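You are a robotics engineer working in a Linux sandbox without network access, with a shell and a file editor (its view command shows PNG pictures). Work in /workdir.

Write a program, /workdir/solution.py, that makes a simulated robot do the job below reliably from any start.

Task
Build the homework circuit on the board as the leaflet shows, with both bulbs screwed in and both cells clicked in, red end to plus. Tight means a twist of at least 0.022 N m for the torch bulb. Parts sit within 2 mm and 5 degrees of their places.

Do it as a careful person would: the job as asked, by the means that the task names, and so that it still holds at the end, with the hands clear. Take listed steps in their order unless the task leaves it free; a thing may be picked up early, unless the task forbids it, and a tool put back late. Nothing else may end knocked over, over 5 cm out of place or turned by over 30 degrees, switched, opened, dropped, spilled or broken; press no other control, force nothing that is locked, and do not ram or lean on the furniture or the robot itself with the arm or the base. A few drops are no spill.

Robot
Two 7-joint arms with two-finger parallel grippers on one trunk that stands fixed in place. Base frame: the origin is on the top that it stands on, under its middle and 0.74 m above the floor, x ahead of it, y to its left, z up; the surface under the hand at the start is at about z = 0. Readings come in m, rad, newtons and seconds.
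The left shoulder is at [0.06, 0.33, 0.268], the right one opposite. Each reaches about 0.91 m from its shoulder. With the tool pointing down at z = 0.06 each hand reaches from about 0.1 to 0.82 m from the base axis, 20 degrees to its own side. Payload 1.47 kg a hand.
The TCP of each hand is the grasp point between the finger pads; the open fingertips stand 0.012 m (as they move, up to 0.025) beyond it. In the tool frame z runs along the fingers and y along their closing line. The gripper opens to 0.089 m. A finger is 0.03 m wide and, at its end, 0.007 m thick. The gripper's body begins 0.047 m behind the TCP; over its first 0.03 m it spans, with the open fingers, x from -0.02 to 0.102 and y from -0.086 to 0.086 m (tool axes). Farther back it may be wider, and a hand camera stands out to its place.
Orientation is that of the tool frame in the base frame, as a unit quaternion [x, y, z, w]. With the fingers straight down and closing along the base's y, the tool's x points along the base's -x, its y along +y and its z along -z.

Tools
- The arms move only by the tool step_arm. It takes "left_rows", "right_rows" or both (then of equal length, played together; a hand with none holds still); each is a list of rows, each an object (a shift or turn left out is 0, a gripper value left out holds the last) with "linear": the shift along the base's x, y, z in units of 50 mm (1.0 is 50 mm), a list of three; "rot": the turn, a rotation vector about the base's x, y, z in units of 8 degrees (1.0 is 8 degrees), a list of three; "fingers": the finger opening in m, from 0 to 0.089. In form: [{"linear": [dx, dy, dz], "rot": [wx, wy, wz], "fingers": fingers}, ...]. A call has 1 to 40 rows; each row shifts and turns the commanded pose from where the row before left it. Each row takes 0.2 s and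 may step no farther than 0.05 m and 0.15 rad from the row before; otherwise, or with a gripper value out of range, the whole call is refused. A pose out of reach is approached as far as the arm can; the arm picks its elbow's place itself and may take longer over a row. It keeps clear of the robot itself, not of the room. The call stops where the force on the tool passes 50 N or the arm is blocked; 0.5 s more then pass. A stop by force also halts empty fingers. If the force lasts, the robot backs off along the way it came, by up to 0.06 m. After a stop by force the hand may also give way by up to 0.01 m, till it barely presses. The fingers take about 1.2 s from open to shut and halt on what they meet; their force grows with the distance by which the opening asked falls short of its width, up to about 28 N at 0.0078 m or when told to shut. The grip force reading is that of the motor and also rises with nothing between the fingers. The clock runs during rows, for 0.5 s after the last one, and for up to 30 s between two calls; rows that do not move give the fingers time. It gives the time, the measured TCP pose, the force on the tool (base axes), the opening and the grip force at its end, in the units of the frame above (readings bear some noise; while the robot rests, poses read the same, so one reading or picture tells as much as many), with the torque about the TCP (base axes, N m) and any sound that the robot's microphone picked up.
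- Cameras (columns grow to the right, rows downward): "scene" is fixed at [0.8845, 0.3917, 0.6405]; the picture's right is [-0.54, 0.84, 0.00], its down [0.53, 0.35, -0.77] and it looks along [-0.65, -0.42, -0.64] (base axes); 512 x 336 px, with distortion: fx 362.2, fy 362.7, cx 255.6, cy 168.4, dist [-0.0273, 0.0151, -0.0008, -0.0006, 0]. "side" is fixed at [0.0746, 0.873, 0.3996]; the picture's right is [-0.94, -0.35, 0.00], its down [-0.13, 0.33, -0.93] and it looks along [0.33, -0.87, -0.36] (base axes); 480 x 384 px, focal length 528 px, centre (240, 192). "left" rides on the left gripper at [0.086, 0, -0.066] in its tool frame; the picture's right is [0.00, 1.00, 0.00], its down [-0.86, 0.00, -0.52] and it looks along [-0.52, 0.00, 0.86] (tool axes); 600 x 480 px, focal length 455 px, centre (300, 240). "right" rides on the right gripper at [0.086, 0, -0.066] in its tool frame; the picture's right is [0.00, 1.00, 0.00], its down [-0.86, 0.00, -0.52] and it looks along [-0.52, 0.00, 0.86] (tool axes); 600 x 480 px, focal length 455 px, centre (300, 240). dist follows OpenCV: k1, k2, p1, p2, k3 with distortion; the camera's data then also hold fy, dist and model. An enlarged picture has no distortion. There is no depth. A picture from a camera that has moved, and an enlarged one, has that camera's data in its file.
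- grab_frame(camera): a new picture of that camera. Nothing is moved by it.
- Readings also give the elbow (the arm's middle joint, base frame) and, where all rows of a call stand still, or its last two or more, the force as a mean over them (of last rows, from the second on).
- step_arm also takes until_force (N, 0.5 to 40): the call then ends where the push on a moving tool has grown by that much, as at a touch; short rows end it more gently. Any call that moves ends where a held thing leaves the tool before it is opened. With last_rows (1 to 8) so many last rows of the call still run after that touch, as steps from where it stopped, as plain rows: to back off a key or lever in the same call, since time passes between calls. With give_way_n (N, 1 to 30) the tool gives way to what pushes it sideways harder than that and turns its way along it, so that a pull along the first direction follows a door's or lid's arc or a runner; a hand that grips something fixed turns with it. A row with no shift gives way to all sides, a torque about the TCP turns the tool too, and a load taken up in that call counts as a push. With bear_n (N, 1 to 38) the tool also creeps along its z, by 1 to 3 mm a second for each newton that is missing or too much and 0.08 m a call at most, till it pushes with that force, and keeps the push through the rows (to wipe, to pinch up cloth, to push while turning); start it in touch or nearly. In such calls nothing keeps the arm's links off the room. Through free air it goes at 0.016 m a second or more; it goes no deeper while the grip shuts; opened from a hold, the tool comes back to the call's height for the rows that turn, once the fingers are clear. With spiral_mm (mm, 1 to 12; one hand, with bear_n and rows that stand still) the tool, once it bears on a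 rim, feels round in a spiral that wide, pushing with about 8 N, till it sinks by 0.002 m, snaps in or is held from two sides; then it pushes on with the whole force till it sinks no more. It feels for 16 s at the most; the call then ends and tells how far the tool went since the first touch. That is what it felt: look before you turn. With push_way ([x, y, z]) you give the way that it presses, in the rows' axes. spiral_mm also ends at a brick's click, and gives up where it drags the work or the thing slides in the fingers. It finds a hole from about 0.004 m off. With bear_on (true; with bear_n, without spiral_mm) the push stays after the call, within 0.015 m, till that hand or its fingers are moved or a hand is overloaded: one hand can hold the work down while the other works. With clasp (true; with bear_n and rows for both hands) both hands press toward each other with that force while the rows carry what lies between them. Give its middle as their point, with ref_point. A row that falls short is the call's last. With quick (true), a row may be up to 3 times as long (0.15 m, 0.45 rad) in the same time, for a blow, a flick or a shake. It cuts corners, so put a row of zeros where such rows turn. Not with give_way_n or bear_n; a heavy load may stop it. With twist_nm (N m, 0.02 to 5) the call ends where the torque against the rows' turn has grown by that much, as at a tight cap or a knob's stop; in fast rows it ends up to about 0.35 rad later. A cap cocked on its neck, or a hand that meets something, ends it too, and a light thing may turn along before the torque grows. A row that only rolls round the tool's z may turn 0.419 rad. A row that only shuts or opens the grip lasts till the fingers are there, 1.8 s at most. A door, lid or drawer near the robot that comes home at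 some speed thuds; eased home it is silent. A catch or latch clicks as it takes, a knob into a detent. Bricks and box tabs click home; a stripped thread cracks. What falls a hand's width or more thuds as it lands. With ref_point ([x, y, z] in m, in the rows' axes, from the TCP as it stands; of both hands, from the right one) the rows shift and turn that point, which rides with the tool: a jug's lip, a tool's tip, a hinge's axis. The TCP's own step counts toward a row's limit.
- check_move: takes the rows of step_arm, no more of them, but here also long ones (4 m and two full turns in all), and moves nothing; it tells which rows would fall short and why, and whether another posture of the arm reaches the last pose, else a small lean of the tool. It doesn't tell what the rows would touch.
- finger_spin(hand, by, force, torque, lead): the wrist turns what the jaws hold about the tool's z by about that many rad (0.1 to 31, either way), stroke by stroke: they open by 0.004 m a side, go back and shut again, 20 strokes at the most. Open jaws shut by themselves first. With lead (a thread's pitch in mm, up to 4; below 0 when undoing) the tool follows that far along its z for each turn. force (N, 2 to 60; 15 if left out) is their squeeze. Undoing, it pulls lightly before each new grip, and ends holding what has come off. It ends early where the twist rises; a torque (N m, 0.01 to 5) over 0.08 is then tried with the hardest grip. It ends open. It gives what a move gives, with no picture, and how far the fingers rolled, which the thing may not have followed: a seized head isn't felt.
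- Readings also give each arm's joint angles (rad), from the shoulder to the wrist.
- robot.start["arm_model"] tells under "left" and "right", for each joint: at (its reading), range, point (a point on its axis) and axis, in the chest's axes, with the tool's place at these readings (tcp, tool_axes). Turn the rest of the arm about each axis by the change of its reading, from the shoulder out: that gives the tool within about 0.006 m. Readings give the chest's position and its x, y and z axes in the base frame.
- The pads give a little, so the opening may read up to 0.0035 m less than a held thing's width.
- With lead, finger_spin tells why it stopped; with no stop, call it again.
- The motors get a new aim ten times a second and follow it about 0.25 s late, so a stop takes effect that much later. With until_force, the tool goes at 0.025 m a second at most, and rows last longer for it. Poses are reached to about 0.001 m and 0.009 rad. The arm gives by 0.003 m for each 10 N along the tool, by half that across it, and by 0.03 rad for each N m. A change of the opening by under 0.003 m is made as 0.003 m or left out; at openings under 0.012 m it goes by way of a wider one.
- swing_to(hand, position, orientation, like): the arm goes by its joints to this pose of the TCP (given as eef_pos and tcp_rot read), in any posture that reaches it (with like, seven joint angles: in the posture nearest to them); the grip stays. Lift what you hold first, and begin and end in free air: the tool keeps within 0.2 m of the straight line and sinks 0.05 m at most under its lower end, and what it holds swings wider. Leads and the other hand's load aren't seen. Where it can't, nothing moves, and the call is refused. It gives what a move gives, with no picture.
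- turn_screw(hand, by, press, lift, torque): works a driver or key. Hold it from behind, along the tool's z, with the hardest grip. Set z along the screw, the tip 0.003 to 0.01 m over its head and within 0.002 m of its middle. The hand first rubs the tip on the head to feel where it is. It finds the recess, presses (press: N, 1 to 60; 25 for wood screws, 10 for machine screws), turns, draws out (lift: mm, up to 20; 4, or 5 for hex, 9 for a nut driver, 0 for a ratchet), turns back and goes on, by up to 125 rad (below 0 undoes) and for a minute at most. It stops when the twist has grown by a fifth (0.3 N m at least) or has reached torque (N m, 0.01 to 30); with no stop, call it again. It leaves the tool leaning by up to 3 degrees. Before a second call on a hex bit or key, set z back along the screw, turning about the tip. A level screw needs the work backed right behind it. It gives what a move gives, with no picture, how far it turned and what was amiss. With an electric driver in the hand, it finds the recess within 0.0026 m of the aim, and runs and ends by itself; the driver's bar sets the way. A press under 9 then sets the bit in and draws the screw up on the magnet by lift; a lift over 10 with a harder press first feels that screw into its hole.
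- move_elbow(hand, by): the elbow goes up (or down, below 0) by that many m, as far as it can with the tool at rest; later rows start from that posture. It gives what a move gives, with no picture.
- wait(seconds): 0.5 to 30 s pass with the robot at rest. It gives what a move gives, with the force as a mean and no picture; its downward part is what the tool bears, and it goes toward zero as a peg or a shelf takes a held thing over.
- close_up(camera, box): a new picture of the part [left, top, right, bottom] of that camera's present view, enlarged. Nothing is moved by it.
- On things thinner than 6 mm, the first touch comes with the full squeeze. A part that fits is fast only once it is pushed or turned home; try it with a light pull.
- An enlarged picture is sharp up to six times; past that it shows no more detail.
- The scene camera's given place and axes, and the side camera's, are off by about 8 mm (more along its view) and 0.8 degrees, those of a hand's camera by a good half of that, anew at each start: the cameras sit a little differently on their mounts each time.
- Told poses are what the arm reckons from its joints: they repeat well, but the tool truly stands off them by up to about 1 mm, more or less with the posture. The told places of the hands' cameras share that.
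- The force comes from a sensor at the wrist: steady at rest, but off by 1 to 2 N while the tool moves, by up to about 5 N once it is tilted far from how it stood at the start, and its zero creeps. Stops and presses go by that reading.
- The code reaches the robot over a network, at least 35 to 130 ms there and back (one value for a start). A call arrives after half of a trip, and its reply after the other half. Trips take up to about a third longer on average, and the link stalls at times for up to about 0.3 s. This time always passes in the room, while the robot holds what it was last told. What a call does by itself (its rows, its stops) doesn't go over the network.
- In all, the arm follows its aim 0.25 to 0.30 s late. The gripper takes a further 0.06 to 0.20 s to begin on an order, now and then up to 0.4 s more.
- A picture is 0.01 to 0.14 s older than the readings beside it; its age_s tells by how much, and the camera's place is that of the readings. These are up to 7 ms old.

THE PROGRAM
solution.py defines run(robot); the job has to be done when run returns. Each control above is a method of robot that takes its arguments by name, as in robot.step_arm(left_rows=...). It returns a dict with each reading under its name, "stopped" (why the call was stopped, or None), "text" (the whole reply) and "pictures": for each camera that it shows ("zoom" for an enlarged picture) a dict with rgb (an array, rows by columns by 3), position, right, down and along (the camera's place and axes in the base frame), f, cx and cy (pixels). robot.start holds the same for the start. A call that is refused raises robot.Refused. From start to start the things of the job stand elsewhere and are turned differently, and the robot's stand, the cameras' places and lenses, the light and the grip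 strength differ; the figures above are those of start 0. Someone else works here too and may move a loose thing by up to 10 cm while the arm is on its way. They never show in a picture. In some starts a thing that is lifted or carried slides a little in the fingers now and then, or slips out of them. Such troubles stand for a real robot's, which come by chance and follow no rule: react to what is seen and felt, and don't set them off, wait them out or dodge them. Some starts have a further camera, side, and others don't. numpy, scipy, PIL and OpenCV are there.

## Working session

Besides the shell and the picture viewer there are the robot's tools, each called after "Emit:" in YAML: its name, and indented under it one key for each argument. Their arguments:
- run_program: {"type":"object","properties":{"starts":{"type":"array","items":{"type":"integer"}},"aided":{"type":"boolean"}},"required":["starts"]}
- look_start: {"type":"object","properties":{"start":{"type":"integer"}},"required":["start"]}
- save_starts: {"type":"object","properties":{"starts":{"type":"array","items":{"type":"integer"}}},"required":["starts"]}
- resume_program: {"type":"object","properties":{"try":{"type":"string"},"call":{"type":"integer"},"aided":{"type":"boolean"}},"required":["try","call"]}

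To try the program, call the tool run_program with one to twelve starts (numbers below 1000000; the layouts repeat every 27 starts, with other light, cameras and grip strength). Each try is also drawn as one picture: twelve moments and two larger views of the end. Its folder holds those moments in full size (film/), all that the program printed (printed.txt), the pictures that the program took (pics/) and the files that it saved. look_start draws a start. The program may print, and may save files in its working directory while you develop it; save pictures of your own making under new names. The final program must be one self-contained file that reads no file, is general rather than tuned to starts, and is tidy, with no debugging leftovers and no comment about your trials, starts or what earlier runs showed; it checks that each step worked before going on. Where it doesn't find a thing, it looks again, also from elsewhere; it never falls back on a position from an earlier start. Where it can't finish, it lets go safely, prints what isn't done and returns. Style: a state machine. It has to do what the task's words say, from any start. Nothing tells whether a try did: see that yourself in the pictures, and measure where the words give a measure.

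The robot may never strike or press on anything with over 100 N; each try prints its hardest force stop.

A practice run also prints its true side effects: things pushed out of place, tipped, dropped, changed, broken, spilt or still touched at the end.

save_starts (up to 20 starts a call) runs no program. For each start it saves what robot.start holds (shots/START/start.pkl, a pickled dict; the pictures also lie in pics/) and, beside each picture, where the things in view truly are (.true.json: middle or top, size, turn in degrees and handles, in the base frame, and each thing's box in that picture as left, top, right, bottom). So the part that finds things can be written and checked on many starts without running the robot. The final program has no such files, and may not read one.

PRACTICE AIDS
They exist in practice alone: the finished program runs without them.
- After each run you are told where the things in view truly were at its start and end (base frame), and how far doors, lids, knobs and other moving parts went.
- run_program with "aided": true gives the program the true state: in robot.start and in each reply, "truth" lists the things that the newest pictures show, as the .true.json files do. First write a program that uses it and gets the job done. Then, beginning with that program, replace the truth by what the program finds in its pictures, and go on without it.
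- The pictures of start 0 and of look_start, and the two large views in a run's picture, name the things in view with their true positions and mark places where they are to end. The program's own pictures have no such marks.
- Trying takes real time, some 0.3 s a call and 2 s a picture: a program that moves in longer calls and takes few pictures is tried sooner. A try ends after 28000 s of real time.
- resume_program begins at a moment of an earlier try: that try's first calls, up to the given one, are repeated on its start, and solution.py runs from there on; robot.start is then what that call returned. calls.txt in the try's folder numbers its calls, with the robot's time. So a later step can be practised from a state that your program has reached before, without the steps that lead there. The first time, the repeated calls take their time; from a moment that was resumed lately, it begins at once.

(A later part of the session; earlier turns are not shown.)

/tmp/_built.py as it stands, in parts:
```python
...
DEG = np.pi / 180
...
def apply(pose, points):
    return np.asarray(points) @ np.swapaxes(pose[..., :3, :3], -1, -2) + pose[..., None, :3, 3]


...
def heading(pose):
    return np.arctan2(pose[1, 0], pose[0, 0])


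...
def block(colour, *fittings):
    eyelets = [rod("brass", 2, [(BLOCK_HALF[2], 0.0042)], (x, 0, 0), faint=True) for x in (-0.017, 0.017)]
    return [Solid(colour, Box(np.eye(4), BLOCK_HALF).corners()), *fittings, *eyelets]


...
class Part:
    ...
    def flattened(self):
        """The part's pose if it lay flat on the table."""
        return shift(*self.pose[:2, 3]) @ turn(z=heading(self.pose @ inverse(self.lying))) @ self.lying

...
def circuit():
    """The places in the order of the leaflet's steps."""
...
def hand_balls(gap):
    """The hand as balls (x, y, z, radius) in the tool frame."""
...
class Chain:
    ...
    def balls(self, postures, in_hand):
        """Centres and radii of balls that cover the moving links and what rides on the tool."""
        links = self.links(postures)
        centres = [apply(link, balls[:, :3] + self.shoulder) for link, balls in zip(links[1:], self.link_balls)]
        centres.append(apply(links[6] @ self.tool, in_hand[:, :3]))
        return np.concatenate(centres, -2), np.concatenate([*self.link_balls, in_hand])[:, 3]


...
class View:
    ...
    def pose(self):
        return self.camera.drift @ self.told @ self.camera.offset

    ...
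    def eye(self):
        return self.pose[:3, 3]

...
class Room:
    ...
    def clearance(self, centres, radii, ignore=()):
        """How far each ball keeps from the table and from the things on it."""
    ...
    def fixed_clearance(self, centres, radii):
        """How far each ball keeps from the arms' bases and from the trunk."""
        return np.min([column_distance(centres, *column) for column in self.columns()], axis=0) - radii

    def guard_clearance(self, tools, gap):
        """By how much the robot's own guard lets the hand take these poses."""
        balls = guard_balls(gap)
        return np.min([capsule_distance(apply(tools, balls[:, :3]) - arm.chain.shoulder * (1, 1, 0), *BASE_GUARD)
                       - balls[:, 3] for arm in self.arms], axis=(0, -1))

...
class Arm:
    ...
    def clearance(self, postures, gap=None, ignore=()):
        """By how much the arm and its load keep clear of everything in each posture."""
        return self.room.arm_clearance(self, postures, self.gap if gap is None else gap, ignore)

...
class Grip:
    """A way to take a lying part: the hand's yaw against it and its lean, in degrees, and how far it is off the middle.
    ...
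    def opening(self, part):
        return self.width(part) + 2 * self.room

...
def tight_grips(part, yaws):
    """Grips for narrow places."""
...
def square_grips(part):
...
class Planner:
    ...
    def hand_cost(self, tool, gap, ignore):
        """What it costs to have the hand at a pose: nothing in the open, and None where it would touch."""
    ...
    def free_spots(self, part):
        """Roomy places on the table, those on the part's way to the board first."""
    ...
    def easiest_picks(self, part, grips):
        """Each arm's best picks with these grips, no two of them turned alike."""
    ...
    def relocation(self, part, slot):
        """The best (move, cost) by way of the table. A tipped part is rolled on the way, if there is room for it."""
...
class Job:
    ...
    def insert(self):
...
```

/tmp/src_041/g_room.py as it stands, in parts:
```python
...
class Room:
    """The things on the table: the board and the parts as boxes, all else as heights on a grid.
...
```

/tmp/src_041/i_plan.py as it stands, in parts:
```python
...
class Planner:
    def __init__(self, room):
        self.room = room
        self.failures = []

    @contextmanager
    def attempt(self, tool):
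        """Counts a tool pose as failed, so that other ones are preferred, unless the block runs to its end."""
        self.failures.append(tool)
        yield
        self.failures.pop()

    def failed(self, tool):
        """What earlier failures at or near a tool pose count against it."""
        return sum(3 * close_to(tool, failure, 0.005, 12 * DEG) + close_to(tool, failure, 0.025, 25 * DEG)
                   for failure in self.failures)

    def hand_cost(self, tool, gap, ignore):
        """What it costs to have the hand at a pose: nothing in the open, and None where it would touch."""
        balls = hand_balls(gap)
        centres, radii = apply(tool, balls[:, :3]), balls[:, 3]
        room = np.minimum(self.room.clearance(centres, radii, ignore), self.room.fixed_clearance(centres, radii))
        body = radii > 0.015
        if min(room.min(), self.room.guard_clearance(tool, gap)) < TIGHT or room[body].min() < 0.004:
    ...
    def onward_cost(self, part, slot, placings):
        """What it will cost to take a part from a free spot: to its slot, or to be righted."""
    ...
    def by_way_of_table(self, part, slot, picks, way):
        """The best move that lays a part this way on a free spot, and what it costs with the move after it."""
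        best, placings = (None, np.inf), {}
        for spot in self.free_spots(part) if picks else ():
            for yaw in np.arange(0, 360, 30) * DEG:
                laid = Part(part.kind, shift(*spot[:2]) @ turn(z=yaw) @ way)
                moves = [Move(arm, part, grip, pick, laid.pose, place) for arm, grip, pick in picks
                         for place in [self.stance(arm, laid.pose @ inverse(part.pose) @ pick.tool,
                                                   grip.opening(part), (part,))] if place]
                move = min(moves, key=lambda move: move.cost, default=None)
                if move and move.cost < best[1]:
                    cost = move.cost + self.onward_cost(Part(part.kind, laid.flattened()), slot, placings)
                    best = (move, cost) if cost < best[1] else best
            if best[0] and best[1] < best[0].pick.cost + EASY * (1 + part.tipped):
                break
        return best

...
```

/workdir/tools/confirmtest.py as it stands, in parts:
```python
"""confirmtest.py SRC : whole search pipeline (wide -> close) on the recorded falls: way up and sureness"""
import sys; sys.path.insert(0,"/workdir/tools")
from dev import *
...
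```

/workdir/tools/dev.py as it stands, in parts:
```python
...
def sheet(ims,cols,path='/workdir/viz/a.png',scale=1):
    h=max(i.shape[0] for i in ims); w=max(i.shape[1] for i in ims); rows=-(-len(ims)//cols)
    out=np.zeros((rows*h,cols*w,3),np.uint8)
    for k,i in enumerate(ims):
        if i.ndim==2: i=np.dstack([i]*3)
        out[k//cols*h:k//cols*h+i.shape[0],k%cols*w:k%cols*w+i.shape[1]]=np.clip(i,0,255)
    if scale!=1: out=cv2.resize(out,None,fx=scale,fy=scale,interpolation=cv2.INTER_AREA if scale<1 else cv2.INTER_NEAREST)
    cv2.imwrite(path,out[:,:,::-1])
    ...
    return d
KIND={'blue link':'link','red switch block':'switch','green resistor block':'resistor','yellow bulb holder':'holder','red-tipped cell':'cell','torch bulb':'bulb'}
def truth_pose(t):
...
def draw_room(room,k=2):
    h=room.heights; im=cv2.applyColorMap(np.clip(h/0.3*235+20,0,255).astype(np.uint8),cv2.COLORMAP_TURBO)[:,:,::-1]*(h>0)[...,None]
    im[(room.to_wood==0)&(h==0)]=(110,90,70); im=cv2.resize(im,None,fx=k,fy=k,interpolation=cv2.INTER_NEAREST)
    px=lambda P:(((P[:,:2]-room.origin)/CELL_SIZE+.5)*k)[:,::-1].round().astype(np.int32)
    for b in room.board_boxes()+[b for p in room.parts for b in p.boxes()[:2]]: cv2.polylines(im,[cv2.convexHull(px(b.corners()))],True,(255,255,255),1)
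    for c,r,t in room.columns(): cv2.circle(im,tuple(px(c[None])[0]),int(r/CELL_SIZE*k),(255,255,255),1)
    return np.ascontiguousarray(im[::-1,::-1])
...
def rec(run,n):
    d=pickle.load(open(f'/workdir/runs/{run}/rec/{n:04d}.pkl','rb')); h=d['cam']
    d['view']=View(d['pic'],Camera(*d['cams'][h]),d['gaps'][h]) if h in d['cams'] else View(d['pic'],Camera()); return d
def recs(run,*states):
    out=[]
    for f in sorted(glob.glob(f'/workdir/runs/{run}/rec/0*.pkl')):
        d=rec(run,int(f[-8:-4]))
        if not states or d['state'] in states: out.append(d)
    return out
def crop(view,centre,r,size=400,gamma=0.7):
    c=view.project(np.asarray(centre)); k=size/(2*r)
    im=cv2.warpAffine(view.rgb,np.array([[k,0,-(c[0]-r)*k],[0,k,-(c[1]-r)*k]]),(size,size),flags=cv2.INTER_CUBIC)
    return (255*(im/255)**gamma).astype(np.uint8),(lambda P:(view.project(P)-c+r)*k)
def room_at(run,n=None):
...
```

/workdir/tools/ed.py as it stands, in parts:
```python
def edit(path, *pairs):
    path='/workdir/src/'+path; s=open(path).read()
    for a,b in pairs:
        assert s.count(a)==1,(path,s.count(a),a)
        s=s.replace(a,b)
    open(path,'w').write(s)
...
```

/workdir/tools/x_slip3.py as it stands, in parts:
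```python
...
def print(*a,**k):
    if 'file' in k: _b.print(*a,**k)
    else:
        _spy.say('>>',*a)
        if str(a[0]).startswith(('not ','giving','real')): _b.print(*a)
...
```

```bash
cd /workdir && cat > /tmp/v1.py <<'E'
import sys; sys.path.insert(0,"/workdir/tools")
from dev import *
run='043_start422031'
R=[r for r in recs(run,'search')]
ns=[int(x[-8:-4]) for x in sorted(glob.glob(f'/workdir/runs/{run}/rec/0*.pkl'))]
ims=[]
for n in ns:
    if 750<n<960:
        d=rec(run,n)
        if d['state']!='search': continue
        tr=[t for t in d['truth'] or [] if t['name']=='blue link' and abs(t['centre'][0]-.34)<.03 and abs(t['centre'][1]-.33)<.03]
        print(n,d['state'],[(t['centre'],t['yaw'],t['size']) for t in tr])
        if d['view'].eye[2]<.3:
            im,f=crop(d['view'],np.array([.342,.33,.02]),110,300); cv2.putText(im,str(n),(2,14),0,.5,(255,255,0),1); ims.append(im)
print(len(ims))
sheet(ims[:12],4)
print(room_at(run).board)
E
python /tmp/v1.py
```

```text
761 search [([0.339, 0.335, 0.026], 62.0, [0.05, 0.018, 0.016]), ([0.315, 0.35, 0.02], -91.0, [0.05, 0.018, 0.016])]
764 search [([0.339, 0.335, 0.026], 62.0, [0.05, 0.018, 0.016]), ([0.315, 0.35, 0.02], -91.0, [0.05, 0.018, 0.016])]
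768 search [([0.339, 0.335, 0.026], 62.0, [0.05, 0.018, 0.016]), ([0.315, 0.35, 0.02], -91.0, [0.05, 0.018, 0.016])]
772 search [([0.339, 0.335, 0.026], 62.0, [0.05, 0.018, 0.016]), ([0.315, 0.35, 0.02], -91.0, [0.05, 0.018, 0.016])]
776 search [([0.339, 0.335, 0.026], 62.0, [0.05, 0.018, 0.016]), ([0.315, 0.35, 0.02], -91.0, [0.05, 0.018, 0.016])]
779 search [([0.339, 0.335, 0.026], 62.0, [0.05, 0.018, 0.016]), ([0.315, 0.35, 0.02], -91.0, [0.05, 0.018, 0.016])]
793 search [([0.343, 0.328, 0.02], 56.0, [0.05, 0.018, 0.016]), ([0.315, 0.35, 0.02], -91.0, [0.05, 0.018, 0.016])]
797 search [([0.343, 0.328, 0.02], 56.0, [0.05, 0.018, 0.016]), ([0.315, 0.35, 0.02], -91.0, [0.05, 0.018, 0.016])]
801 search [([0.343, 0.328, 0.02], 56.0, [0.05, 0.018, 0.016]), ([0.315, 0.35, 0.02], -91.0, [0.05, 0.018, 0.016])]
805 search [([0.343, 0.328, 0.02], 56.0, [0.05, 0.018, 0.016]), ([0.315, 0.35, 0.02], -91.0, [0.05, 0.018, 0.016])]
809 search [([0.343, 0.328, 0.02], 56.0, [0.05, 0.018, 0.016]), ([0.315, 0.35, 0.02], -91.0, [0.05, 0.018, 0.016])]
812 search [([0.343, 0.328, 0.02], 56.0, [0.05, 0.018, 0.016]), ([0.315, 0.35, 0.02], -91.0, [0.05, 0.018, 0.016])]
826 search [([0.333, 0.332, 0.02], 90.0, [0.05, 0.018, 0.016]), ([0.315, 0.35, 0.02], -90.0, [0.05, 0.018, 0.016])]
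829 search [([0.333, 0.332, 0.02], 90.0, [0.05, 0.018, 0.016]), ([0.315, 0.35, 0.02], -90.0, [0.05, 0.018, 0.016])]
833 search [([0.333, 0.332, 0.02], 90.0, [0.05, 0.018, 0.016]), ([0.315, 0.35, 0.02], -90.0, [0.05, 0.018, 0.016])]
837 search [([0.333, 0.332, 0.02], 90.0, [0.05, 0.018, 0.016]), ([0.315, 0.35, 0.02], -90.0, [0.05, 0.018, 0.016])]
841 search [([0.333, 0.332, 0.02], 90.0, [0.05, 0.018, 0.016]), ([0.315, 0.35, 0.02], -90.0, [0.05, 0.018, 0.016])]
845 search [([0.333, 0.332, 0.02], 90.0, [0.05, 0.018, 0.016]), ([0.315, 0.35, 0.02], -90.0, [0.05, 0.018, 0.016])]
858 search [([0.333, 0.332, 0.02], 91.0, [0.05, 0.018, 0.016]), ([0.315, 0.35, 0.02], -90.0, [0.05, 0.018, 0.016])]
862 search [([0.333, 0.332, 0.02], 91.0, [0.05, 0.018, 0.016]), ([0.315, 0.35, 0.02], -90.0, [0.05, 0.018, 0.016])]
866 search [([0.333, 0.332, 0.02], 91.0, [0.05, 0.018, 0.016]), ([0.315, 0.35, 0.02], -90.0, [0.05, 0.018, 0.016])]
870 search [([0.333, 0.332, 0.02], 91.0, [0.05, 0.018, 0.016]), ([0.315, 0.35, 0.02], -90.0, [0.05, 0.018, 0.016])]
874 search [([0.333, 0.332, 0.02], 91.0, [0.05, 0.018, 0.016]), ([0.315, 0.35, 0.02], -90.0, [0.05, 0.018, 0.016])]
879 search [([0.333, 0.332, 0.02], 91.0, [0.05, 0.018, 0.016]), ([0.315, 0.35, 0.02], -90.0, [0.05, 0.018, 0.016])]
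892 search [([0.333, 0.332, 0.02], 91.0, [0.05, 0.018, 0.016]), ([0.315, 0.35, 0.02], -90.0, [0.05, 0.018, 0.016])]
895 search [([0.333, 0.332, 0.02], 91.0, [0.05, 0.018, 0.016]), ([0.315, 0.35, 0.02], -90.0, [0.05, 0.018, 0.016])]
899 search [([0.333, 0.332, 0.02], 91.0, [0.05, 0.018, 0.016]), ([0.315, 0.35, 0.02], -90.0, [0.05, 0.018, 0.016])]
903 search [([0.333, 0.332, 0.02], 91.0, [0.05, 0.018, 0.016]), ([0.315, 0.35, 0.02], -90.0, [0.05, 0.018, 0.016])]
907 search [([0.333, 0.332, 0.02], 91.0, [0.05, 0.018, 0.016]), ([0.315, 0.35, 0.02], -90.0, [0.05, 0.018, 0.016])]
911 search [([0.333, 0.332, 0.02], 91.0, [0.05, 0.018, 0.016]), ([0.315, 0.35, 0.02], -90.0, [0.05, 0.018, 0.016])]
933 search [([0.348, 0.323, 0.02], 30.0, [0.05, 0.018, 0.016]), ([0.315, 0.35, 0.02], -90.0, [0.05, 0.018, 0.016])]
937 search [([0.348, 0.323, 0.02], 30.0, [0.05, 0.018, 0.016]), ([0.315, 0.35, 0.02], -90.0, [0.05, 0.018, 0.016])]
941 search [([0.348, 0.323, 0.02], 30.0, [0.05, 0.018, 0.016]), ([0.315, 0.35, 0.02], -90.0, [0.05, 0.018, 0.016])]
945 search [([0.348, 0.323, 0.02], 30.0, [0.05, 0.018, 0.016]), ([0.315, 0.35, 0.02], -90.0, [0.05, 0.018, 0.016])]
949 search [([0.348, 0.323, 0.02], 30.0, [0.05, 0.018, 0.016]), ([0.315, 0.35, 0.02], -90.0, [0.05, 0.018, 0.016])]
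952 search [([0.348, 0.323, 0.02], 30.0, [0.05, 0.018, 0.016]), ([0.315, 0.35, 0.02], -90.0, [0.05, 0.018, 0.016])]
18
[[ 1.    -0.     0.     0.316]
 [ 0.     1.     0.     0.42 ]
 [ 0.     0.     1.     0.012]
 [ 0.     0.     0.     1.   ]]
```

View /workdir/viz/a.png

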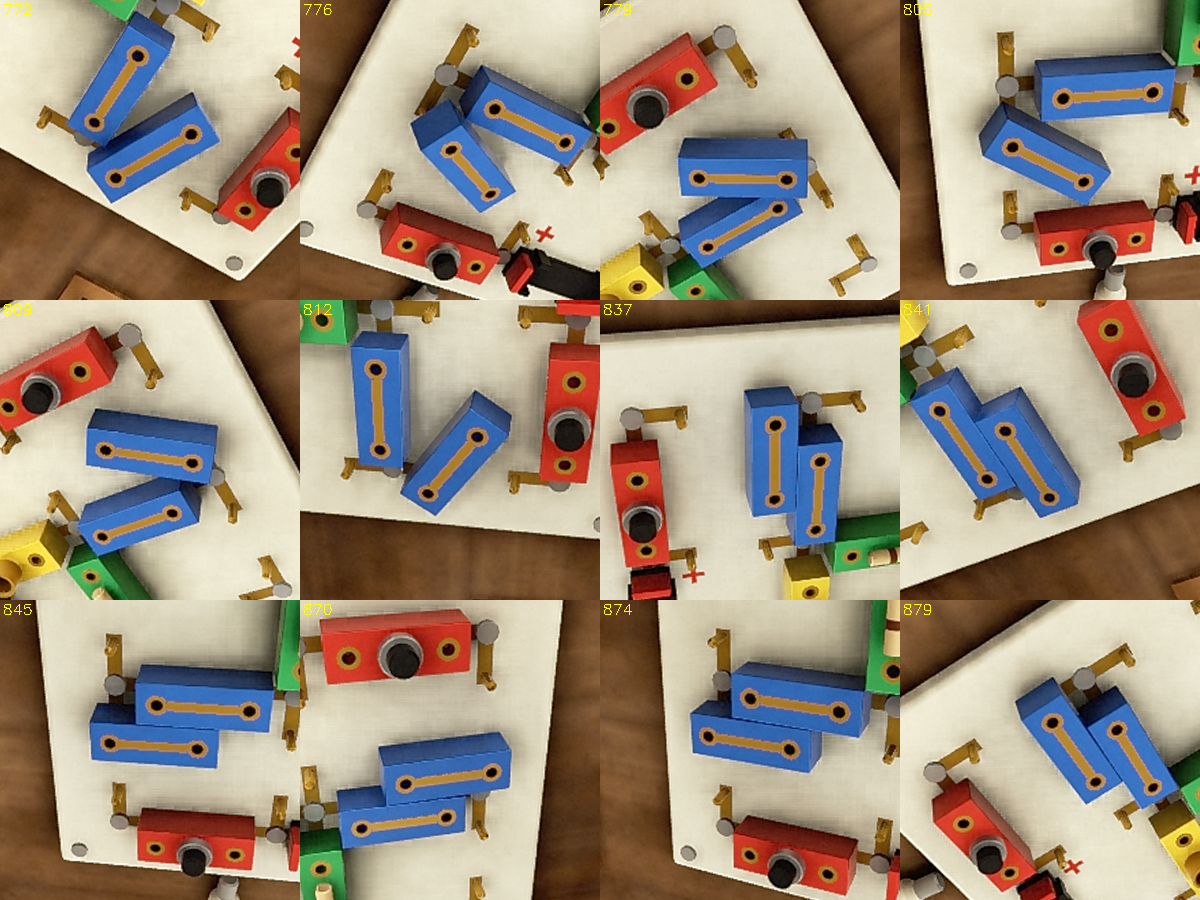

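```bash
cd /workdir && cat src/g_room.py; sed -n 1,190p src/b_things.py
```

```text
# ---------------------------------------------------------------------------------------------------------------------
# What the arms must keep clear of
# ---------------------------------------------------------------------------------------------------------------------

CLUTTER_TOP = 0.3
UNDER_SHOULDER = 0.18
CELL_SIZE = 0.004
LAYER = 0.006
LAYERS = np.arange(LAYER / 2, CLUTTER_TOP, LAYER)
WOODWORK_TOP = 0.035
LARGEST_HOLE = 0.01
BASE_COLUMN = (0.063, 0.27)
BASE_GUARD = (np.array([0.018, 0, 0.057]), np.array([-0.0115, 0, 0.25]), 0.071)
LINK_MARGIN = 0.014
SELF_MARGIN = 0.025
TRUNK_COLUMNS = ((0.065, 0.115), (0.025, 2.0))


def column_distance(points, place, radius, top):
    beside, above = np.linalg.norm(points[..., :2] - place, axis=-1) - radius, points[..., 2] - top
    return np.hypot(np.maximum(beside, 0), np.maximum(above, 0)) + np.minimum(np.maximum(beside, above), 0)


def capsule_distance(points, start, end, radius):
    share = np.clip((points - start) @ (end - start) / ((end - start) @ (end - start)), 0, 1)
    return np.linalg.norm(points - start - share[..., None] * (end - start), axis=-1) - radius


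def without_holes(mask):
    """A mask on the grid with its small holes filled."""
    holes, _ = ndimage.label(~mask)
    return mask | (np.bincount(holes.ravel())[holes] * CELL_SIZE ** 2 < LARGEST_HOLE)


def woodwork(view):
    """Which pixels show wood, and which of them show a lighter wood than the table's."""
    colours = cv2.GaussianBlur(view.colours(), None, 1.0)
    hue, saturation, value = cv2.split(cv2.cvtColor(colours, cv2.COLOR_RGB2HSV))
    wood = likeness(colours, "wood") > 0.5
    if wood.sum() < 1000:
        return wood, wood
    around = cv2.blur(value * wood, (151, 151)) / (cv2.blur(wood.astype(np.float32), (151, 151)) + 1e-3)
    saturation = saturation * value / (value + 6)
    richer, brighter = saturation - np.median(saturation[wood]), value / np.median(value[wood])
    wood &= (richer > -0.17) & ((richer < 0.06) | (brighter < 1.35))
    wood |= ndimage.binary_opening((abs(hue - 32) < 8) & (abs(richer + 0.08) < 0.09) & (brighter > 1.6), iterations=2)
    return wood, wood & (brighter > 1.25) & (value > 1.15 * around)


class Room:
    """The things on the table: the board and the parts as boxes, all else as heights on a grid.

    Only one arm is busy at a time; the other one keeps to its resting place.
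    """

    def __init__(self):
        self.arms, self.parts, self.busy = [], [], None
        self.board = self.origin = self.places = self.heights = self.to_wood = self.field = None
        self.free = self.blocked = self.lighter = None

    def expect(self, board):
        """Takes the table around the board to be full of things, except under the arms' shoulders."""
        self.board = board
        self.origin = np.array([-0.2, board[1, 3] - 0.8])
        self.places = self.origin + np.moveaxis(np.mgrid[:275, :400], 0, -1) * CELL_SIZE
        self.heights = np.full(self.places.shape[:2], CLUTTER_TOP)
        self.to_wood, self.lighter = np.ones(self.heights.shape), np.zeros(self.heights.shape)
        self.free, self.blocked = np.zeros((2, len(LAYERS), *self.heights.shape), np.int16)
        near_board = abs(self.places[..., 1] - board[1, 3]) < 0.6
        for arm in self.arms:
            offset = self.places - arm.chain.shoulder[:2]
            under = (np.linalg.norm(offset, axis=-1) < 0.2) & (near_board | (offset[..., 0] < 0.1))
            self.heights[under] = UNDER_SHOULDER
        self.measure()

    def columns(self):
        return ([(arm.chain.shoulder[:2], *BASE_COLUMN) for arm in self.arms]
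                + [(np.zeros(2), *size) for size in TRUNK_COLUMNS])

    def board_boxes(self):
        plate = Box.between((*-BOARD_HALF, -BOARD_TOP), (*BOARD_HALF, 0))
        return [box.moved(self.board) for box in (plate, *CRADLE_BOXES)]

    def on_board(self, part):
        return part.raised and (abs((inverse(self.board) @ part.pose)[:2, 3]) < BOARD_HALF + 0.01).all()

    def carve(self, views):
        """Lowers the heights wherever a view looks through to the bare table, the board or a part."""
        grid = (self.origin, CELL_SIZE, self.heights.shape)
        known = self.board_boxes() + [box for part in self.parts for box in part.boxes()]
        for view in views:
            hidden = silhouettes(view, view.fingers(), 0.003)
            wood, lighter = woodwork(view)
            bare = cv2.erode((wood | silhouettes(view, known, 0.005)).astype(np.uint8), np.ones((5, 5))) * ~hidden
            verdict = np.dstack([bare, (bare == 0) & ~hidden]).astype(np.uint8) * 255
            for free, blocked, level in zip(self.free, self.blocked, LAYERS):
                flat = view.plan(verdict, *grid, level) > 128
                free += flat[..., 0]
                blocked += flat[..., 1]
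            self.lighter += view.plan(((2 * lighter - wood) * ~hidden).astype(np.float32), *grid, 0.008)
        standing = np.logical_and.accumulate(self.free == 0)
        solid = standing | ((self.free == 0) & (self.blocked >= 3) & ndimage.maximum_filter(standing, (5, 13, 13)))
        heights = (solid * (LAYERS + LAYER / 2)[:, None, None].astype(np.float32)).max(0)
        for place, radius, _ in self.columns():
            heights[np.linalg.norm(self.places - place, axis=-1) < max(radius + 0.025, 0.05)] = 0
        self.heights = np.minimum(self.heights, heights)
        wooden = ndimage.binary_closing((self.lighter > 0) | (self.heights > 0.03), iterations=3)
        wooden = ndimage.binary_opening(without_holes(wooden), iterations=3)
        self.to_wood = ndimage.distance_transform_edt(~wooden) * CELL_SIZE
        self.measure()

    def measure(self):
        """Tabulates the distance from the heights."""
        levels = np.arange(0, CLUTTER_TOP + 0.1, LAYER)
        squares = np.full((len(levels), *self.heights.shape), 1.0, np.float32)
        for index, level in enumerate(levels[levels < self.heights.max()]):
            beside = cv2.distanceTransform((self.heights <= level + 1e-4).astype(np.uint8), cv2.DIST_L2, 5)
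            beside = (np.clip(beside, 0.5, 100) - 0.5) * CELL_SIZE
            above = np.maximum(levels[index:] - level - LAYER, 0).astype(np.float32)
            np.minimum(squares[index:], beside ** 2 + above[:, None, None] ** 2, out=squares[index:])
        self.field = np.sqrt(squares)

    def cells(self, points):
        return np.moveaxis((points[..., :2] - self.origin) / CELL_SIZE, -1, 0)

    def wood_distance(self, points):
        """How far points are, seen from above, from the low wooden things that the heights leave out."""
        return ndimage.map_coordinates(self.to_wood, self.cells(points), order=1, mode="nearest")

    def clearance(self, centres, radii, ignore=()):
        """How far each ball keeps from the table and from the things on it."""
        levels = centres[..., 2]
        room = ndimage.map_coordinates(self.field, [levels / LAYER, *self.cells(centres)], order=1, mode="nearest")
        room = np.minimum(room, levels)
        low = levels - radii < 0.09
        points = centres[low]
        if len(points):
            near = np.hypot(self.wood_distance(points), np.maximum(points[:, 2] - WOODWORK_TOP, 0))
            near[np.broadcast_to(radii, low.shape)[low] < 0.015] = 1.0
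            span = Box.between(points.min(0), points.max(0))
            parts = [part for part in self.parts if part not in ignore and span.distance(part.pose[:3, 3]) < 0.1]
            for box in self.board_boxes() + [box for part in parts for box in part.boxes()]:
                near = np.minimum(near, box.distance(points))
            on_board = apply(inverse(self.board), points)
            among = on_board[:, 2] < 0.025
            near[among] = np.minimum(near[among], column_distance(on_board[among, None], PINS, *PIN_SIZE).min(1))
            room[low] = np.minimum(room[low], near)
        return room - radii

    def fixed_clearance(self, centres, radii):
        """How far each ball keeps from the arms' bases and from the trunk."""
        return np.min([column_distance(centres, *column) for column in self.columns()], axis=0) - radii

    def guard_clearance(self, tools, gap):
        """By how much the robot's own guard lets the hand take these poses."""
        balls = guard_balls(gap)
        return np.min([capsule_distance(apply(tools, balls[:, :3]) - arm.chain.shoulder * (1, 1, 0), *BASE_GUARD)
                       - balls[:, 3] for arm in self.arms], axis=(0, -1))

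    def arm_clearance(self, arm, postures, gap, ignore):
        centres, radii = arm.chain.balls(postures, np.vstack([hand_balls(gap), arm.load]))
        fixed = self.fixed_clearance(centres, radii + LINK_MARGIN * (radii > 0.04))[:, UPPER_ARM.stop:]
        room = np.min([self.clearance(centres, radii, ignore).min(1), fixed.min(1),
                       self.guard_clearance(arm.chain.tool_pose(postures), gap)], axis=0)
        pairs = [(centres[:, LOWER_ARM], radii[LOWER_ARM], centres[:, UPPER_ARM], radii[UPPER_ARM])]
        pairs += [(centres, radii, *other.chain.balls(other.rest[None], hand_balls(other.gap)[::3]))
                  for other in self.arms if other is not arm]
        for a, a_radii, b, b_radii in pairs:
            squares = (a * a).sum(-1)[..., None] + (b * b).sum(-1)[:, None] - 2 * a @ np.swapaxes(b, 1, 2)
            room = np.minimum(room, (np.sqrt(np.maximum(squares, 0)) - a_radii[:, None] - b_radii).min((1, 2))
                              - SELF_MARGIN)
        return room


# ---------------------------------------------------------------------------------------------------------------------
# The board and the parts
# ---------------------------------------------------------------------------------------------------------------------
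# The board's frame lies in the middle of its top, with x toward the cradles. A part's frame lies in the middle of its
# body or its glass, with x along it: toward a cell's red end and toward a bulb's thread.

BOARD_TOP = 0.012
BOARD_HALF = np.array([0.1, 0.135])
PITCH = 0.07
STRIP_WIDTH = 0.006
STRIP_LENGTH = 0.021
PIN_SIZE = (0.002, 0.01)
CRADLES = ((0.07, 0.0), (0.07, 0.07))
CRADLE_BOXES = [Box.between((x - 0.0095, y - 0.0295, 0), (x + 0.0095, y + 0.0295, 0.0155)) for x, y in CRADLES]
CRADLE_WALLS = [Box.between((x - 0.0085, y + end * 0.026, 0), (x + 0.0085, y + end * 0.0295, 0.016))
                for x, y in CRADLES for end in (-1, 1)]
BLOCK_HALF = np.array([0.025, 0.009, 0.008])
CELL_RADIUS = 0.007
GLASS_RADIUS = 0.0075
BULB_FOOT = 0.0203
SOCKET_RIM = 0.018
RACK_FLOOR = 0.005


def board_strips():
    """The node and the direction of each brass strip."""
    nodes = [np.array([i, j, 0]) * PITCH for i in (-1, 0, 1) for j in (-1.5, -0.5, 0.5, 1.5)]
    for node, other in itertools.permutations(nodes, 2):
        middle = (node + other)[:2] / 2
        if np.linalg.norm(other - node) < 1.1 * PITCH and not any(np.allclose(middle, place) for place in CRADLES):
            yield node, unit(other - node)


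STRIPS = list(board_strips())
PINS = np.array([(node + 0.018 * way)[:2] for node, way in STRIPS])


@dataclass
class Solid:
    """A convex piece of one colour. A faint one may not show in the shade or from the side."""
    colour: str
    points: np.ndarray
    faint: bool = False

    def __post_init__(self):
        self.box = Box.between(self.points.min(0), self.points.max(0))


def rod(colour, axis, profile, centre=(0, 0, 0), faint=False):
    """A solid of revolution about a part's axis; the profile lists (place along the axis, radius)."""
    rings = [(along, radius * np.cos(a), radius * np.sin(a))
             for along, radius in profile for a in np.arange(0, 360, 15) * DEG]
    return Solid(colour, np.roll(rings, axis, axis=1) + centre, faint)


def block(colour, *fittings):
    eyelets = [rod("brass", 2, [(BLOCK_HALF[2], 0.0042)], (x, 0, 0), faint=True) for x in (-0.017, 0.017)]
    return [Solid(colour, Box(np.eye(4), BLOCK_HALF).corners()), *fittings, *eyelets]


SOLIDS = {
    "switch": block("red", rod("pale", 2, [(0.008, 0.0075), (0.011, 0.0075)]),
                    rod("pale", 2, [(0.011, 0.005), (0.018, 0.005), (0.019, 0.0045)])),
    "resistor": block("green", rod("pale", 0, [(-0.009, 0.0032), (0.009, 0.0032)], (0, 0, 0.0114))),
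    "holder": block("yellow", rod("brass", 2, [(0.008, 0.007), (SOCKET_RIM, 0.007)])),
    "link": block("blue"),
    "cell": [rod("blue", 0, [(-0.025, CELL_RADIUS), (0.0098, CELL_RADIUS)]),
             rod("red", 0, [(0.0098, 0.0072), (0.023, 0.0072)])],
    "bulb": [rod("pale", 0, [(-0.0087, 0.0045), (-0.008, 0.0062), (-0.0068, 0.0072), (-0.005, GLASS_RADIUS),
                             (0.005, GLASS_RADIUS), (0.009, 0.0048)]),
             rod("pale", 0, [(0.009, 0.0045), (0.0194, 0.0045), (BULB_FOOT, 0.0036)])],
}
ROUND = ("cell", "bulb")

# The points of each part that the pads may meet.
BODIES = {kind: np.concatenate([solid.points for solid in solids]) for kind, solids in SOLIDS.items()}
BODIES["cell"] = rod("blue", 0, [(-0.025, CELL_RADIUS), (0.025, CELL_RADIUS)]).points


def extent(kind):
    """The box round a part, in its own frame."""
    return Box.between(BODIES[kind].min(0), BODIES[kind].max(0))


def covering_balls(kind, pose):
    """Balls (x, y, z, radius) that cover a part at this pose."""
    span = extent(kind)
    radius = span.half[1:].max()
    centres = [(x, 0, 0) for x in np.linspace(-1, 1, 5) * (span.half[0] - 0.7 * radius)]
    return np.insert(apply(pose @ span.pose, centres), 3, radius, axis=1)


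def resting(kind, pose):
    """The pose moved up or down till the part touches the table."""
    return shift(z=-apply(pose, BODIES[kind])[:, 2].min()) @ pose


def lyings(kind):
    """How a part may lie on the table: the right way up, on its ends, on its sides, upside down."""
    if kind == "bulb":
        return [shift(z=0.0072) @ turn(y=-3 * DEG), resting(kind, turn(y=-90 * DEG))]
    rolls = () if kind == "cell" else (90, -90, 180)
    turns = [turn(y=pitch * DEG) for pitch in (0, 90, -90)] + [turn(x=roll * DEG) for roll in rolls]
    return [resting(kind, pose) for pose in turns]


LYINGS = {kind: lyings(kind) for kind in SOLIDS}


@dataclass(eq=False)
class Part:
    kind: str
    pose: np.ndarray

    def boxes(self):
        return [solid.box.moved(self.pose) for solid in SOLIDS[self.kind] if solid.box.half.min() > 1e-4]

    @property
    def lying(self):
        """The way to lie on the table that is nearest to how the part lies."""
        return max(LYINGS[self.kind], key=lambda lying: lying[2, :3] @ self.pose[2, :3])

    @property
    def tipped(self):
        return self.lying is not LYINGS[self.kind][0]

    @property
    def raised(self):
        return (self.pose - self.lying)[2, 3] > 0.65 * RACK_FLOOR

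    @property
    def bed(self):
        """The frame of what the part lies on, at the part's middle. A bulb's is level, however the bulb is tilted."""
        bed = self.pose @ inverse(self.lying)
        return frame(self.pose[:3, 3], (turn(z=heading(bed)) if self.kind == "bulb" else bed)[:3, :3])

    def laying(self):
        """The way in which the part gets onto the table if it is laid there as it lies on its bed."""
        return resting(self.kind, inverse(self.bed) @ self.pose)

    def body(self):
        return apply(self.pose, BODIES[self.kind])

    def flattened(self):
        """The part's pose if it lay flat on the table."""
        return shift(*self.pose[:2, 3]) @ turn(z=heading(self.pose @ inverse(self.lying))) @ self.lying

    def lies_flat(self):
        """Whether the part lies about flat on the table, or seems to lie even lower."""
        span, flat = extent(self.kind), self.flattened()
        pose = shift(z=max((flat - self.pose)[2, 3], 0)) @ self.pose
        return abs(span.moved(flat).corners() - span.moved(pose).corners()).max() < 0.0025


@dataclass(eq=False)
class Slot:
    """A place of the circuit.

    It has the leaflet's step, its part's final pose in the board's frame, and the height above that pose at which the
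    part comes to rest before it is clicked or screwed home.
    """
    step: int
    kind: str
    pose: np.ndarray
    entry: float = 0.0
    part: Part = None
    done: bool = False

    def __str__(self):
        return f"the {self.kind} at ({self.pose[0, 3]:.3f}, {self.pose[1, 3]:.3f}) on the board"


def circuit():
    """The places in the order of the leaflet's steps."""
    along_x, along_y = np.eye(4), turn(z=-90 * DEG)
    blocks = [(2, "switch", 0.07, -0.07, along_y), (2, "resistor", -0.035, -0.035, along_x),
              (2, "holder", 0, 0, along_y), (2, "holder", -0.07, 0, along_y),
              (3, "link", 0.035, 0.105, along_x), (3, "link", 0, 0.07, along_y), (3, "link", -0.035, 0.035, along_x),
              (3, "link", 0, -0.07, along_y), (3, "link", 0.035, -0.105, along_x)]
    return ([Slot(step, kind, shift(x, y, BLOCK_HALF[2]) @ way) for step, kind, x, y, way in blocks]
            + [Slot(4, "cell", shift(x, y, 0.011) @ along_y, 0.0055) for x, y in CRADLES]
            + [Slot(4, "bulb", shift(x, y, 0.016 + BULB_FOOT) @ turn(y=90 * DEG), 0.004)
               for _, kind, x, y, _ in blocks if kind == "holder"])


NEEDED = Counter(slot.kind for slot in circuit())
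```

```bash
cd /workdir && cat > /tmp/v2.py <<'E'
import sys; sys.path.insert(0,"/workdir/tools")
from dev import *
run='043_start422031'
ns=[int(x[-8:-4]) for x in sorted(glob.glob(f'/workdir/runs/{run}/rec/0*.pkl'))]
print([n for n in ns if n>940][:12])
for n in (793,826,858,[n for n in ns if n>952][0]):
    room=room_at(run,n); pl=Planner(room)
    if n<950:
        # the part is lost at this time
        d=rec(run,[m for m in ns if m<n][-1])
    parts=[p for p in room.parts if p.kind=='link' and abs(p.pose[0,3]-.34)<.015 and abs(p.pose[1,3]-.33)<.015]
    print(n,[(p.pose[:3,3],heading(p.pose)/DEG,p.tipped,p.raised) for p in parts])
    if not parts: continue
    part=parts[0]
    for name,grips in (('square',square_grips(part)),('tight',tight_grips(part,range(0,360,15)))):
        ok=[(g,pl.hand_cost(g.tool(part),g.opening(part),(part,))) for g in grips]
        ok=[(g,c) for g,c in ok if c is not None]
        print(name,len(grips),len(ok),ok[:10])
    for g in [Grip(0),Grip(0,0,0.0,True),Grip(0,0,.007,True),Grip(0,0,-.007,True),Grip(0,0,.014),Grip(0,0,-.014),Grip(90)]:
        tool=g.tool(part); balls=hand_balls(g.opening(part)); c,r=apply(tool,balls[:,:3]),balls[:,3]
        a=room.clearance(c,r,(part,)); b=room.fixed_clearance(c,r)
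        print(g,'clear',a.min().round(4),c[a.argmin()],r[a.argmin()],'fixed',b.min().round(4),'guard',round(room.guard_clearance(tool,g.opening(part)),4))
E
python /tmp/v2.py
```

```text
[941, 945, 949, 952, 956, 959, 963, 967, 971, 974, 977, 980]
793 []
826 []
858 []
956 [(array([0.349, 0.323, 0.02 ]), np.float64(29.830021027745385), False, np.True_)]
square 74 4 [(Grip(yaw=0, lean=0, offset=0.0, shallow=True, room=0.0045), np.float64(0.6741448674457714)), (Grip(yaw=180, lean=0, offset=0.0, shallow=True, room=0.0045), np.float64(0.6741448674457714)), (Grip(yaw=0, lean=0, offset=0.007, shallow=True, room=0.0045), np.float64(0.5439237836097702)), (Grip(yaw=180, lean=0, offset=-0.007, shallow=True, room=0.0045), np.float64(0.5439237836097702))]
tight 1524 200 [(Grip(yaw=105, lean=50, offset=0.007, shallow=False, room=0.0028), np.float64(2.176148177871967)), (Grip(yaw=120, lean=0, offset=0.007, shallow=False, room=0.0028), 0), (Grip(yaw=120, lean=0, offset=0.011, shallow=False, room=0.0028), 0), (Grip(yaw=120, lean=12, offset=0.011, shallow=False, room=0.0028), np.float64(0.16662798234281848)), (Grip(yaw=120, lean=-12, offset=0.004, shallow=False, room=0.0028), np.float64(0.6439176216357944)), (Grip(yaw=120, lean=-12, offset=0.007, shallow=False, room=0.0028), 0), (Grip(yaw=120, lean=-12, offset=0.011, shallow=False, room=0.0028), np.float64(0.022582855168173065)), (Grip(yaw=120, lean=24, offset=0.011, shallow=False, room=0.0028), np.float64(0.18643271594095454)), (Grip(yaw=120, lean=-24, offset=0.004, shallow=False, room=0.0028), np.float64(0.6671350986312323)), (Grip(yaw=120, lean=-24, offset=0.007, shallow=False, room=0.0028), 0)]
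Grip(yaw=0, lean=0, offset=0.0, shallow=False, room=0.0045) clear -0.0044 [0.369 0.314 0.019] 0.0035 fixed 0.1272 guard 0.1126
Grip(yaw=0, lean=0, offset=0.0, shallow=True, room=0.0045) clear 0.0013 [0.33  0.331 0.026] 0.0035 fixed 0.1271 guard 0.1136
Grip(yaw=0, lean=0, offset=0.007, shallow=True, room=0.0045) clear 0.0016 [0.369 0.315 0.027] 0.0035 fixed 0.1322 guard 0.1188
Grip(yaw=0, lean=0, offset=-0.007, shallow=True, room=0.0045) clear -0.0048 [0.324 0.328 0.026] 0.0035 fixed 0.1221 guard 0.1085
Grip(yaw=0, lean=0, offset=0.014, shallow=False, room=0.0045) clear -0.0037 [0.37  0.315 0.019] 0.0035 fixed 0.1375 guard 0.1231
Grip(yaw=0, lean=0, offset=-0.014, shallow=False, room=0.0045) clear -0.0052 [0.324 0.328 0.026] 0.0035 fixed 0.1174 guard 0.1024
Grip(yaw=90, lean=0, offset=0.0, shallow=False, room=0.0045) clear -0.0073 [0.381 0.334 0.021] 0.0035 fixed 0.1587 guard 0.137
```

```bash
cd /workdir && cat > /tmp/v2.py <<'E'
import sys; sys.path.insert(0,"/workdir/tools")
from dev import *
run='043_start422031'
room=room_at(run,956); pl=Planner(room)
part=[p for p in room.parts if p.kind=='link' and abs(p.pose[0,3]-.34)<.015 and abs(p.pose[1,3]-.33)<.015][0]
slot=circuit()[8]
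t=time.time()
grips=[g for g in square_grips(part) if abs(g.lean)<=30]
picks=pl.easiest_picks(part,grips); print([(a.hand,g,round(s.cost,1)) for a,g,s in picks])
picks+=pl.easiest_picks(part,tight_grips(part,range(0,360,15))); print([(a.hand,g,round(s.cost,1)) for a,g,s in picks])
spots=pl.free_spots(part); print(np.array(spots))
print(pl.relocation(part,slot), time.time()-t)
for p in room.parts: print(p.kind,p.pose[:3,3])
sheet([draw_room(room)],1)
E
python /tmp/v2.py
```

```text
[('left', Grip(yaw=0, lean=0, offset=0.0, shallow=True, room=0.0045), np.float64(1.4)), ('left', Grip(yaw=180, lean=0, offset=0.0, shallow=True, room=0.0045), np.float64(1.4)), ('right', Grip(yaw=0, lean=0, offset=0.0, shallow=True, room=0.0045), np.float64(2.3)), ('right', Grip(yaw=180, lean=0, offset=0.0, shallow=True, room=0.0045), np.float64(2.3))]
[('left', Grip(yaw=0, lean=0, offset=0.0, shallow=True, room=0.0045), np.float64(1.4)), ('left', Grip(yaw=180, lean=0, offset=0.0, shallow=True, room=0.0045), np.float64(1.4)), ('right', Grip(yaw=0, lean=0, offset=0.0, shallow=True, room=0.0045), np.float64(2.3)), ('right', Grip(yaw=180, lean=0, offset=0.0, shallow=True, room=0.0045), np.float64(2.3)), ('left', Grip(yaw=0, lean=0, offset=0.0, shallow=True, room=0.0028), np.float64(1.4)), ('left', Grip(yaw=180, lean=0, offset=0.0, shallow=True, room=0.0028), np.float64(1.4)), ('left', Grip(yaw=165, lean=0, offset=0.0, shallow=False, room=0.0028), np.float64(2.8)), ('right', Grip(yaw=0, lean=0, offset=0.0, shallow=True, room=0.0028), np.float64(2.2)), ('right', Grip(yaw=180, lean=0, offset=0.0, shallow=True, room=0.0028), np.float64(2.2)), ('right', Grip(yaw=330, lean=0, offset=-0.004, shallow=False, room=0.0028), np.float64(3.0))]
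[[0.32  0.24  0.015]
 [0.26  0.24  0.015]
 [0.32  0.6   0.015]
 [0.16  0.52  0.015]
 [0.3   0.18  0.015]
 [0.38  0.6   0.015]
 [0.2   0.22  0.015]
 [0.26  0.6   0.015]
 [0.24  0.18  0.015]
 [0.18  0.58  0.015]
 [0.1   0.52  0.015]
 [0.42  0.64  0.015]
 [0.32  0.66  0.015]
 [0.22  0.64  0.015]
 [0.3   0.12  0.015]
 [0.18  0.16  0.015]]
(None, inf) 81.73328971862793
cell [0.176 0.274 0.007]
cell [0.377 0.105 0.007]
bulb [0.441 0.364 0.007]
bulb [0.124 0.165 0.007]
switch [0.386 0.35  0.02 ]
resistor [0.281 0.385 0.02 ]
holder [0.316 0.42  0.02 ]
holder [0.246 0.42  0.02 ]
link [0.351 0.525 0.02 ]
link [0.316 0.49  0.02 ]
link [0.281 0.455 0.02 ]
link [0.316 0.35  0.02 ]
link [0.349 0.323 0.02 ]
```

```bash
cd /workdir && cp -r src /tmp/src_043 && cat > /tmp/e1.py <<'E'
import sys; sys.path.insert(0,"/workdir/tools")
from ed import *
edit('g_room.py',('''    def columns(self):
''','''    @contextmanager
    def without(self, part):
        """Leaves a part out of account for the time of the block."""
        parts, self.parts = self.parts, [other for other in self.parts if other is not part]
        try:
            yield
        finally:
            self.parts = parts

    def columns(self):
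'''))
edit('i_plan.py',('''                    cost = move.cost + self.onward_cost(Part(part.kind, laid.flattened()), slot, placings)
''','''                    with self.room.without(part):
                        cost = move.cost + self.onward_cost(Part(part.kind, laid.flattened()), slot, placings)
'''))
E
python /tmp/e1.py && python /tmp/v2.py | grep -A3 "Move\|None" | cut -c1-300 | head
tools/story.sh 043_start539434 | tail -30; tools/story.sh 043_start768638 | tail -30
```

```text
(Move(arm=<dev.Arm object at 0x7f51e4be6210>, part=Part(kind='link', pose=array([[ 0.868, -0.497, -0.012,  0.349],
       [ 0.497,  0.867,  0.02 ,  0.323],
       [ 0.001, -0.023,  1.   ,  0.02 ],
       [ 0.   ,  0.   ,  0.   ,  1.   ]])), grip=Grip(yaw=0, lean=0, offset=0.0, shallow=True, room=0.0045), pick=Stance(tool=array([[-0.868, -0.497,  0.012,  0.349],
--
       [ 0.   ,  0.   ,  0.   ,  1.   ]]), way=array([-0.   ,  0.   ,  0.055]), hover=array([ 1.156,  0.67 , -0.017,  1.491,  0.013,  0.98 ,  2.183]), cost=np.float64(0.14186295057315743)), slot=None), np.float64(3.937951124420172)) 2.9314022064208984
cell [0.176 0.274 0.007]
cell [0.377 0.105 0.007]
bulb [0.441 0.364 0.007]
49:switch l (0,30,0.0) slot cost 3.2 [0.185 0.447 0.008] 
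84:resistor l (180,-15,0.0) slot cost 2.0 [0.253 0.589 0.008] 
120:holder l (180,0,0.006) slot cost 1.8 [0.244 0.055 0.008] 
155:holder l (90,-24,-0.011,n) TABLE cost 4.3 [0.158 0.347 0.008] 
168:FALL holder [0.22 0.6 0.063]
190:holder l (180,-30,0.0) slot cost 2.1 [0.233 0.585 0.008] 
226:link l (180,0,0.006) slot cost 0.9 [0.328 0.753 0.008] 
263:link l (180,0,0.0) slot cost 0.8 [0.366 0.631 0.008] 
299:link l (180,-15,0.0) slot cost 1.7 [0.286 0.689 0.008] 
334:link l (0,0,0.0) slot cost 1.6 [0.287 0.634 0.008] 
369:link l (180,0,0.0) slot cost 2.1 [0.145 0.573 0.008] 
404:cell l (0,0,0.0) slot cost 2.0 [0.325 0.02 0.007] 
449:cell r (90,0,0.0) TABLE cost 0.9 [0.251 0.213 0.007] 
462:FALL cell [0.288 0.161 0.063]
484:cell l (0,0,0.0) slot cost 2.6 [0.289 0.161 0.007] 
527:bulb l (180,60,0.0) slot cost 3.7 [0.089 0.129 0.007] 
540:FALL bulb [0.316 0.294 0.088]
632:>> not found: bulb
634:bulb r (180,0,0.0) TABLE cost 0.5 [0.233 0.113 0.007] 
655:bulb l (180,55,0.0) slot cost 2.4 [0.28 0.24 0.008] 
698:>> there is no way yet to fill the bulb at (-0.070, 0.000) on the board
770:bulb l (180,60,0.0) slot cost 3.2 [0.303 0.3 0.019] 
784:FALL bulb [0.247 0.407 0.104]
837:bulb l (270,30,0.0) TABLE cost 3.4 [0.236 0.357 0.019] 
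857:bulb l (180,55,0.0) slot cost 2.3 [0.3 0.6 0.008] 
919:>> real 3946 s, 1385 calls, 282 pictures
287:holder l (0,15,0.0) slot cost 1.5 [ 0.26 -0.346 0.008] 
323:holder l (270,-36,0.007,n) TABLE cost 4.6 [ 0.155 -0.253 0.008] 
335:FALL holder [ 0.26 -0.16 0.062]
358:holder r (270,50,0.0,n) TABLE cost 2.7 [ 0.264 -0.149 0.009] 
391:holder l (180,0,0.0) slot cost 0.6 [ 0.16 -0.03 0.008] 
426:link r (180,0,0.0) slot cost 0.4 [0.147 0.031 0.008] 
461:link r (0,0,0.0) slot cost 0.4 [0.454 0.194 0.008] 
496:link r (180,-15,0.0) slot cost 1.4 [0.21 0.213 0.008] 
531:link r (0,-15,0.0) slot cost 1.8 [0.111 0.207 0.008] 
567:link r (180,-30,0.0) slot cost 5.2 [0.018 0.222 0.008] 
604:cell l (0,0,0.0) slot cost 1.0 [ 0.309 -0.187 0.007] 
618:FALL cell [ 0.382 -0.008 0.082]
643:cell l (270,0,-0.006) TABLE cost 1.5 [ 0.346 -0.004 0.019] 
664:cell r (180,0,0.0) slot cost 1.1 [0.46 0.02 0.007] 
709:cell l (180,0,0.0) slot cost 1.7 [ 0.174 -0.142 0.007] 
724:FALL cell [0.379 0.077 0.082]
746:cell r (270,0,-0.006) TABLE cost 1.2 [0.345 0.064 0.019] 
767:cell l (0,0,0.0) slot cost 1.2 [0.46 0.02 0.007] 
824:bulb l (180,50,0.0) slot cost 2.3 [0.46 0.081 0.007] 
836:FALL bulb [0.356 0.064 0.07 ]
938:>> not found: bulb
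940:bulb l (180,0,0.0) TABLE cost 0.5 [ 0.301 -0.249 0.007] 
963:bulb r (180,50,0.0) slot cost 2.2 [ 0.3 -0.16 0.008] 
1005:>> there is no way yet to fill the bulb at (-0.070, 0.000) on the board
1054:>> there is no way yet to fill the bulb at (-0.070, 0.000) on the board
1060:>> there is no way yet to fill the bulb at (-0.070, 0.000) on the board
1096:== shove t=4094 bulb right PUSH [0.333 0.074 0.02 ] [0.017 0.01 0. ] tool [0.319 0.065 0.061] [ 0. -0. -1.]
1117:bulb r (0,0,0.0) TABLE cost 1.1 [0.352 0.085 0.019] 
1137:bulb r (180,50,0.0) slot cost 3.0 [0.46 0.04 0.008] 
1196:>> real 4316 s, 1882 calls, 341 pictures
```

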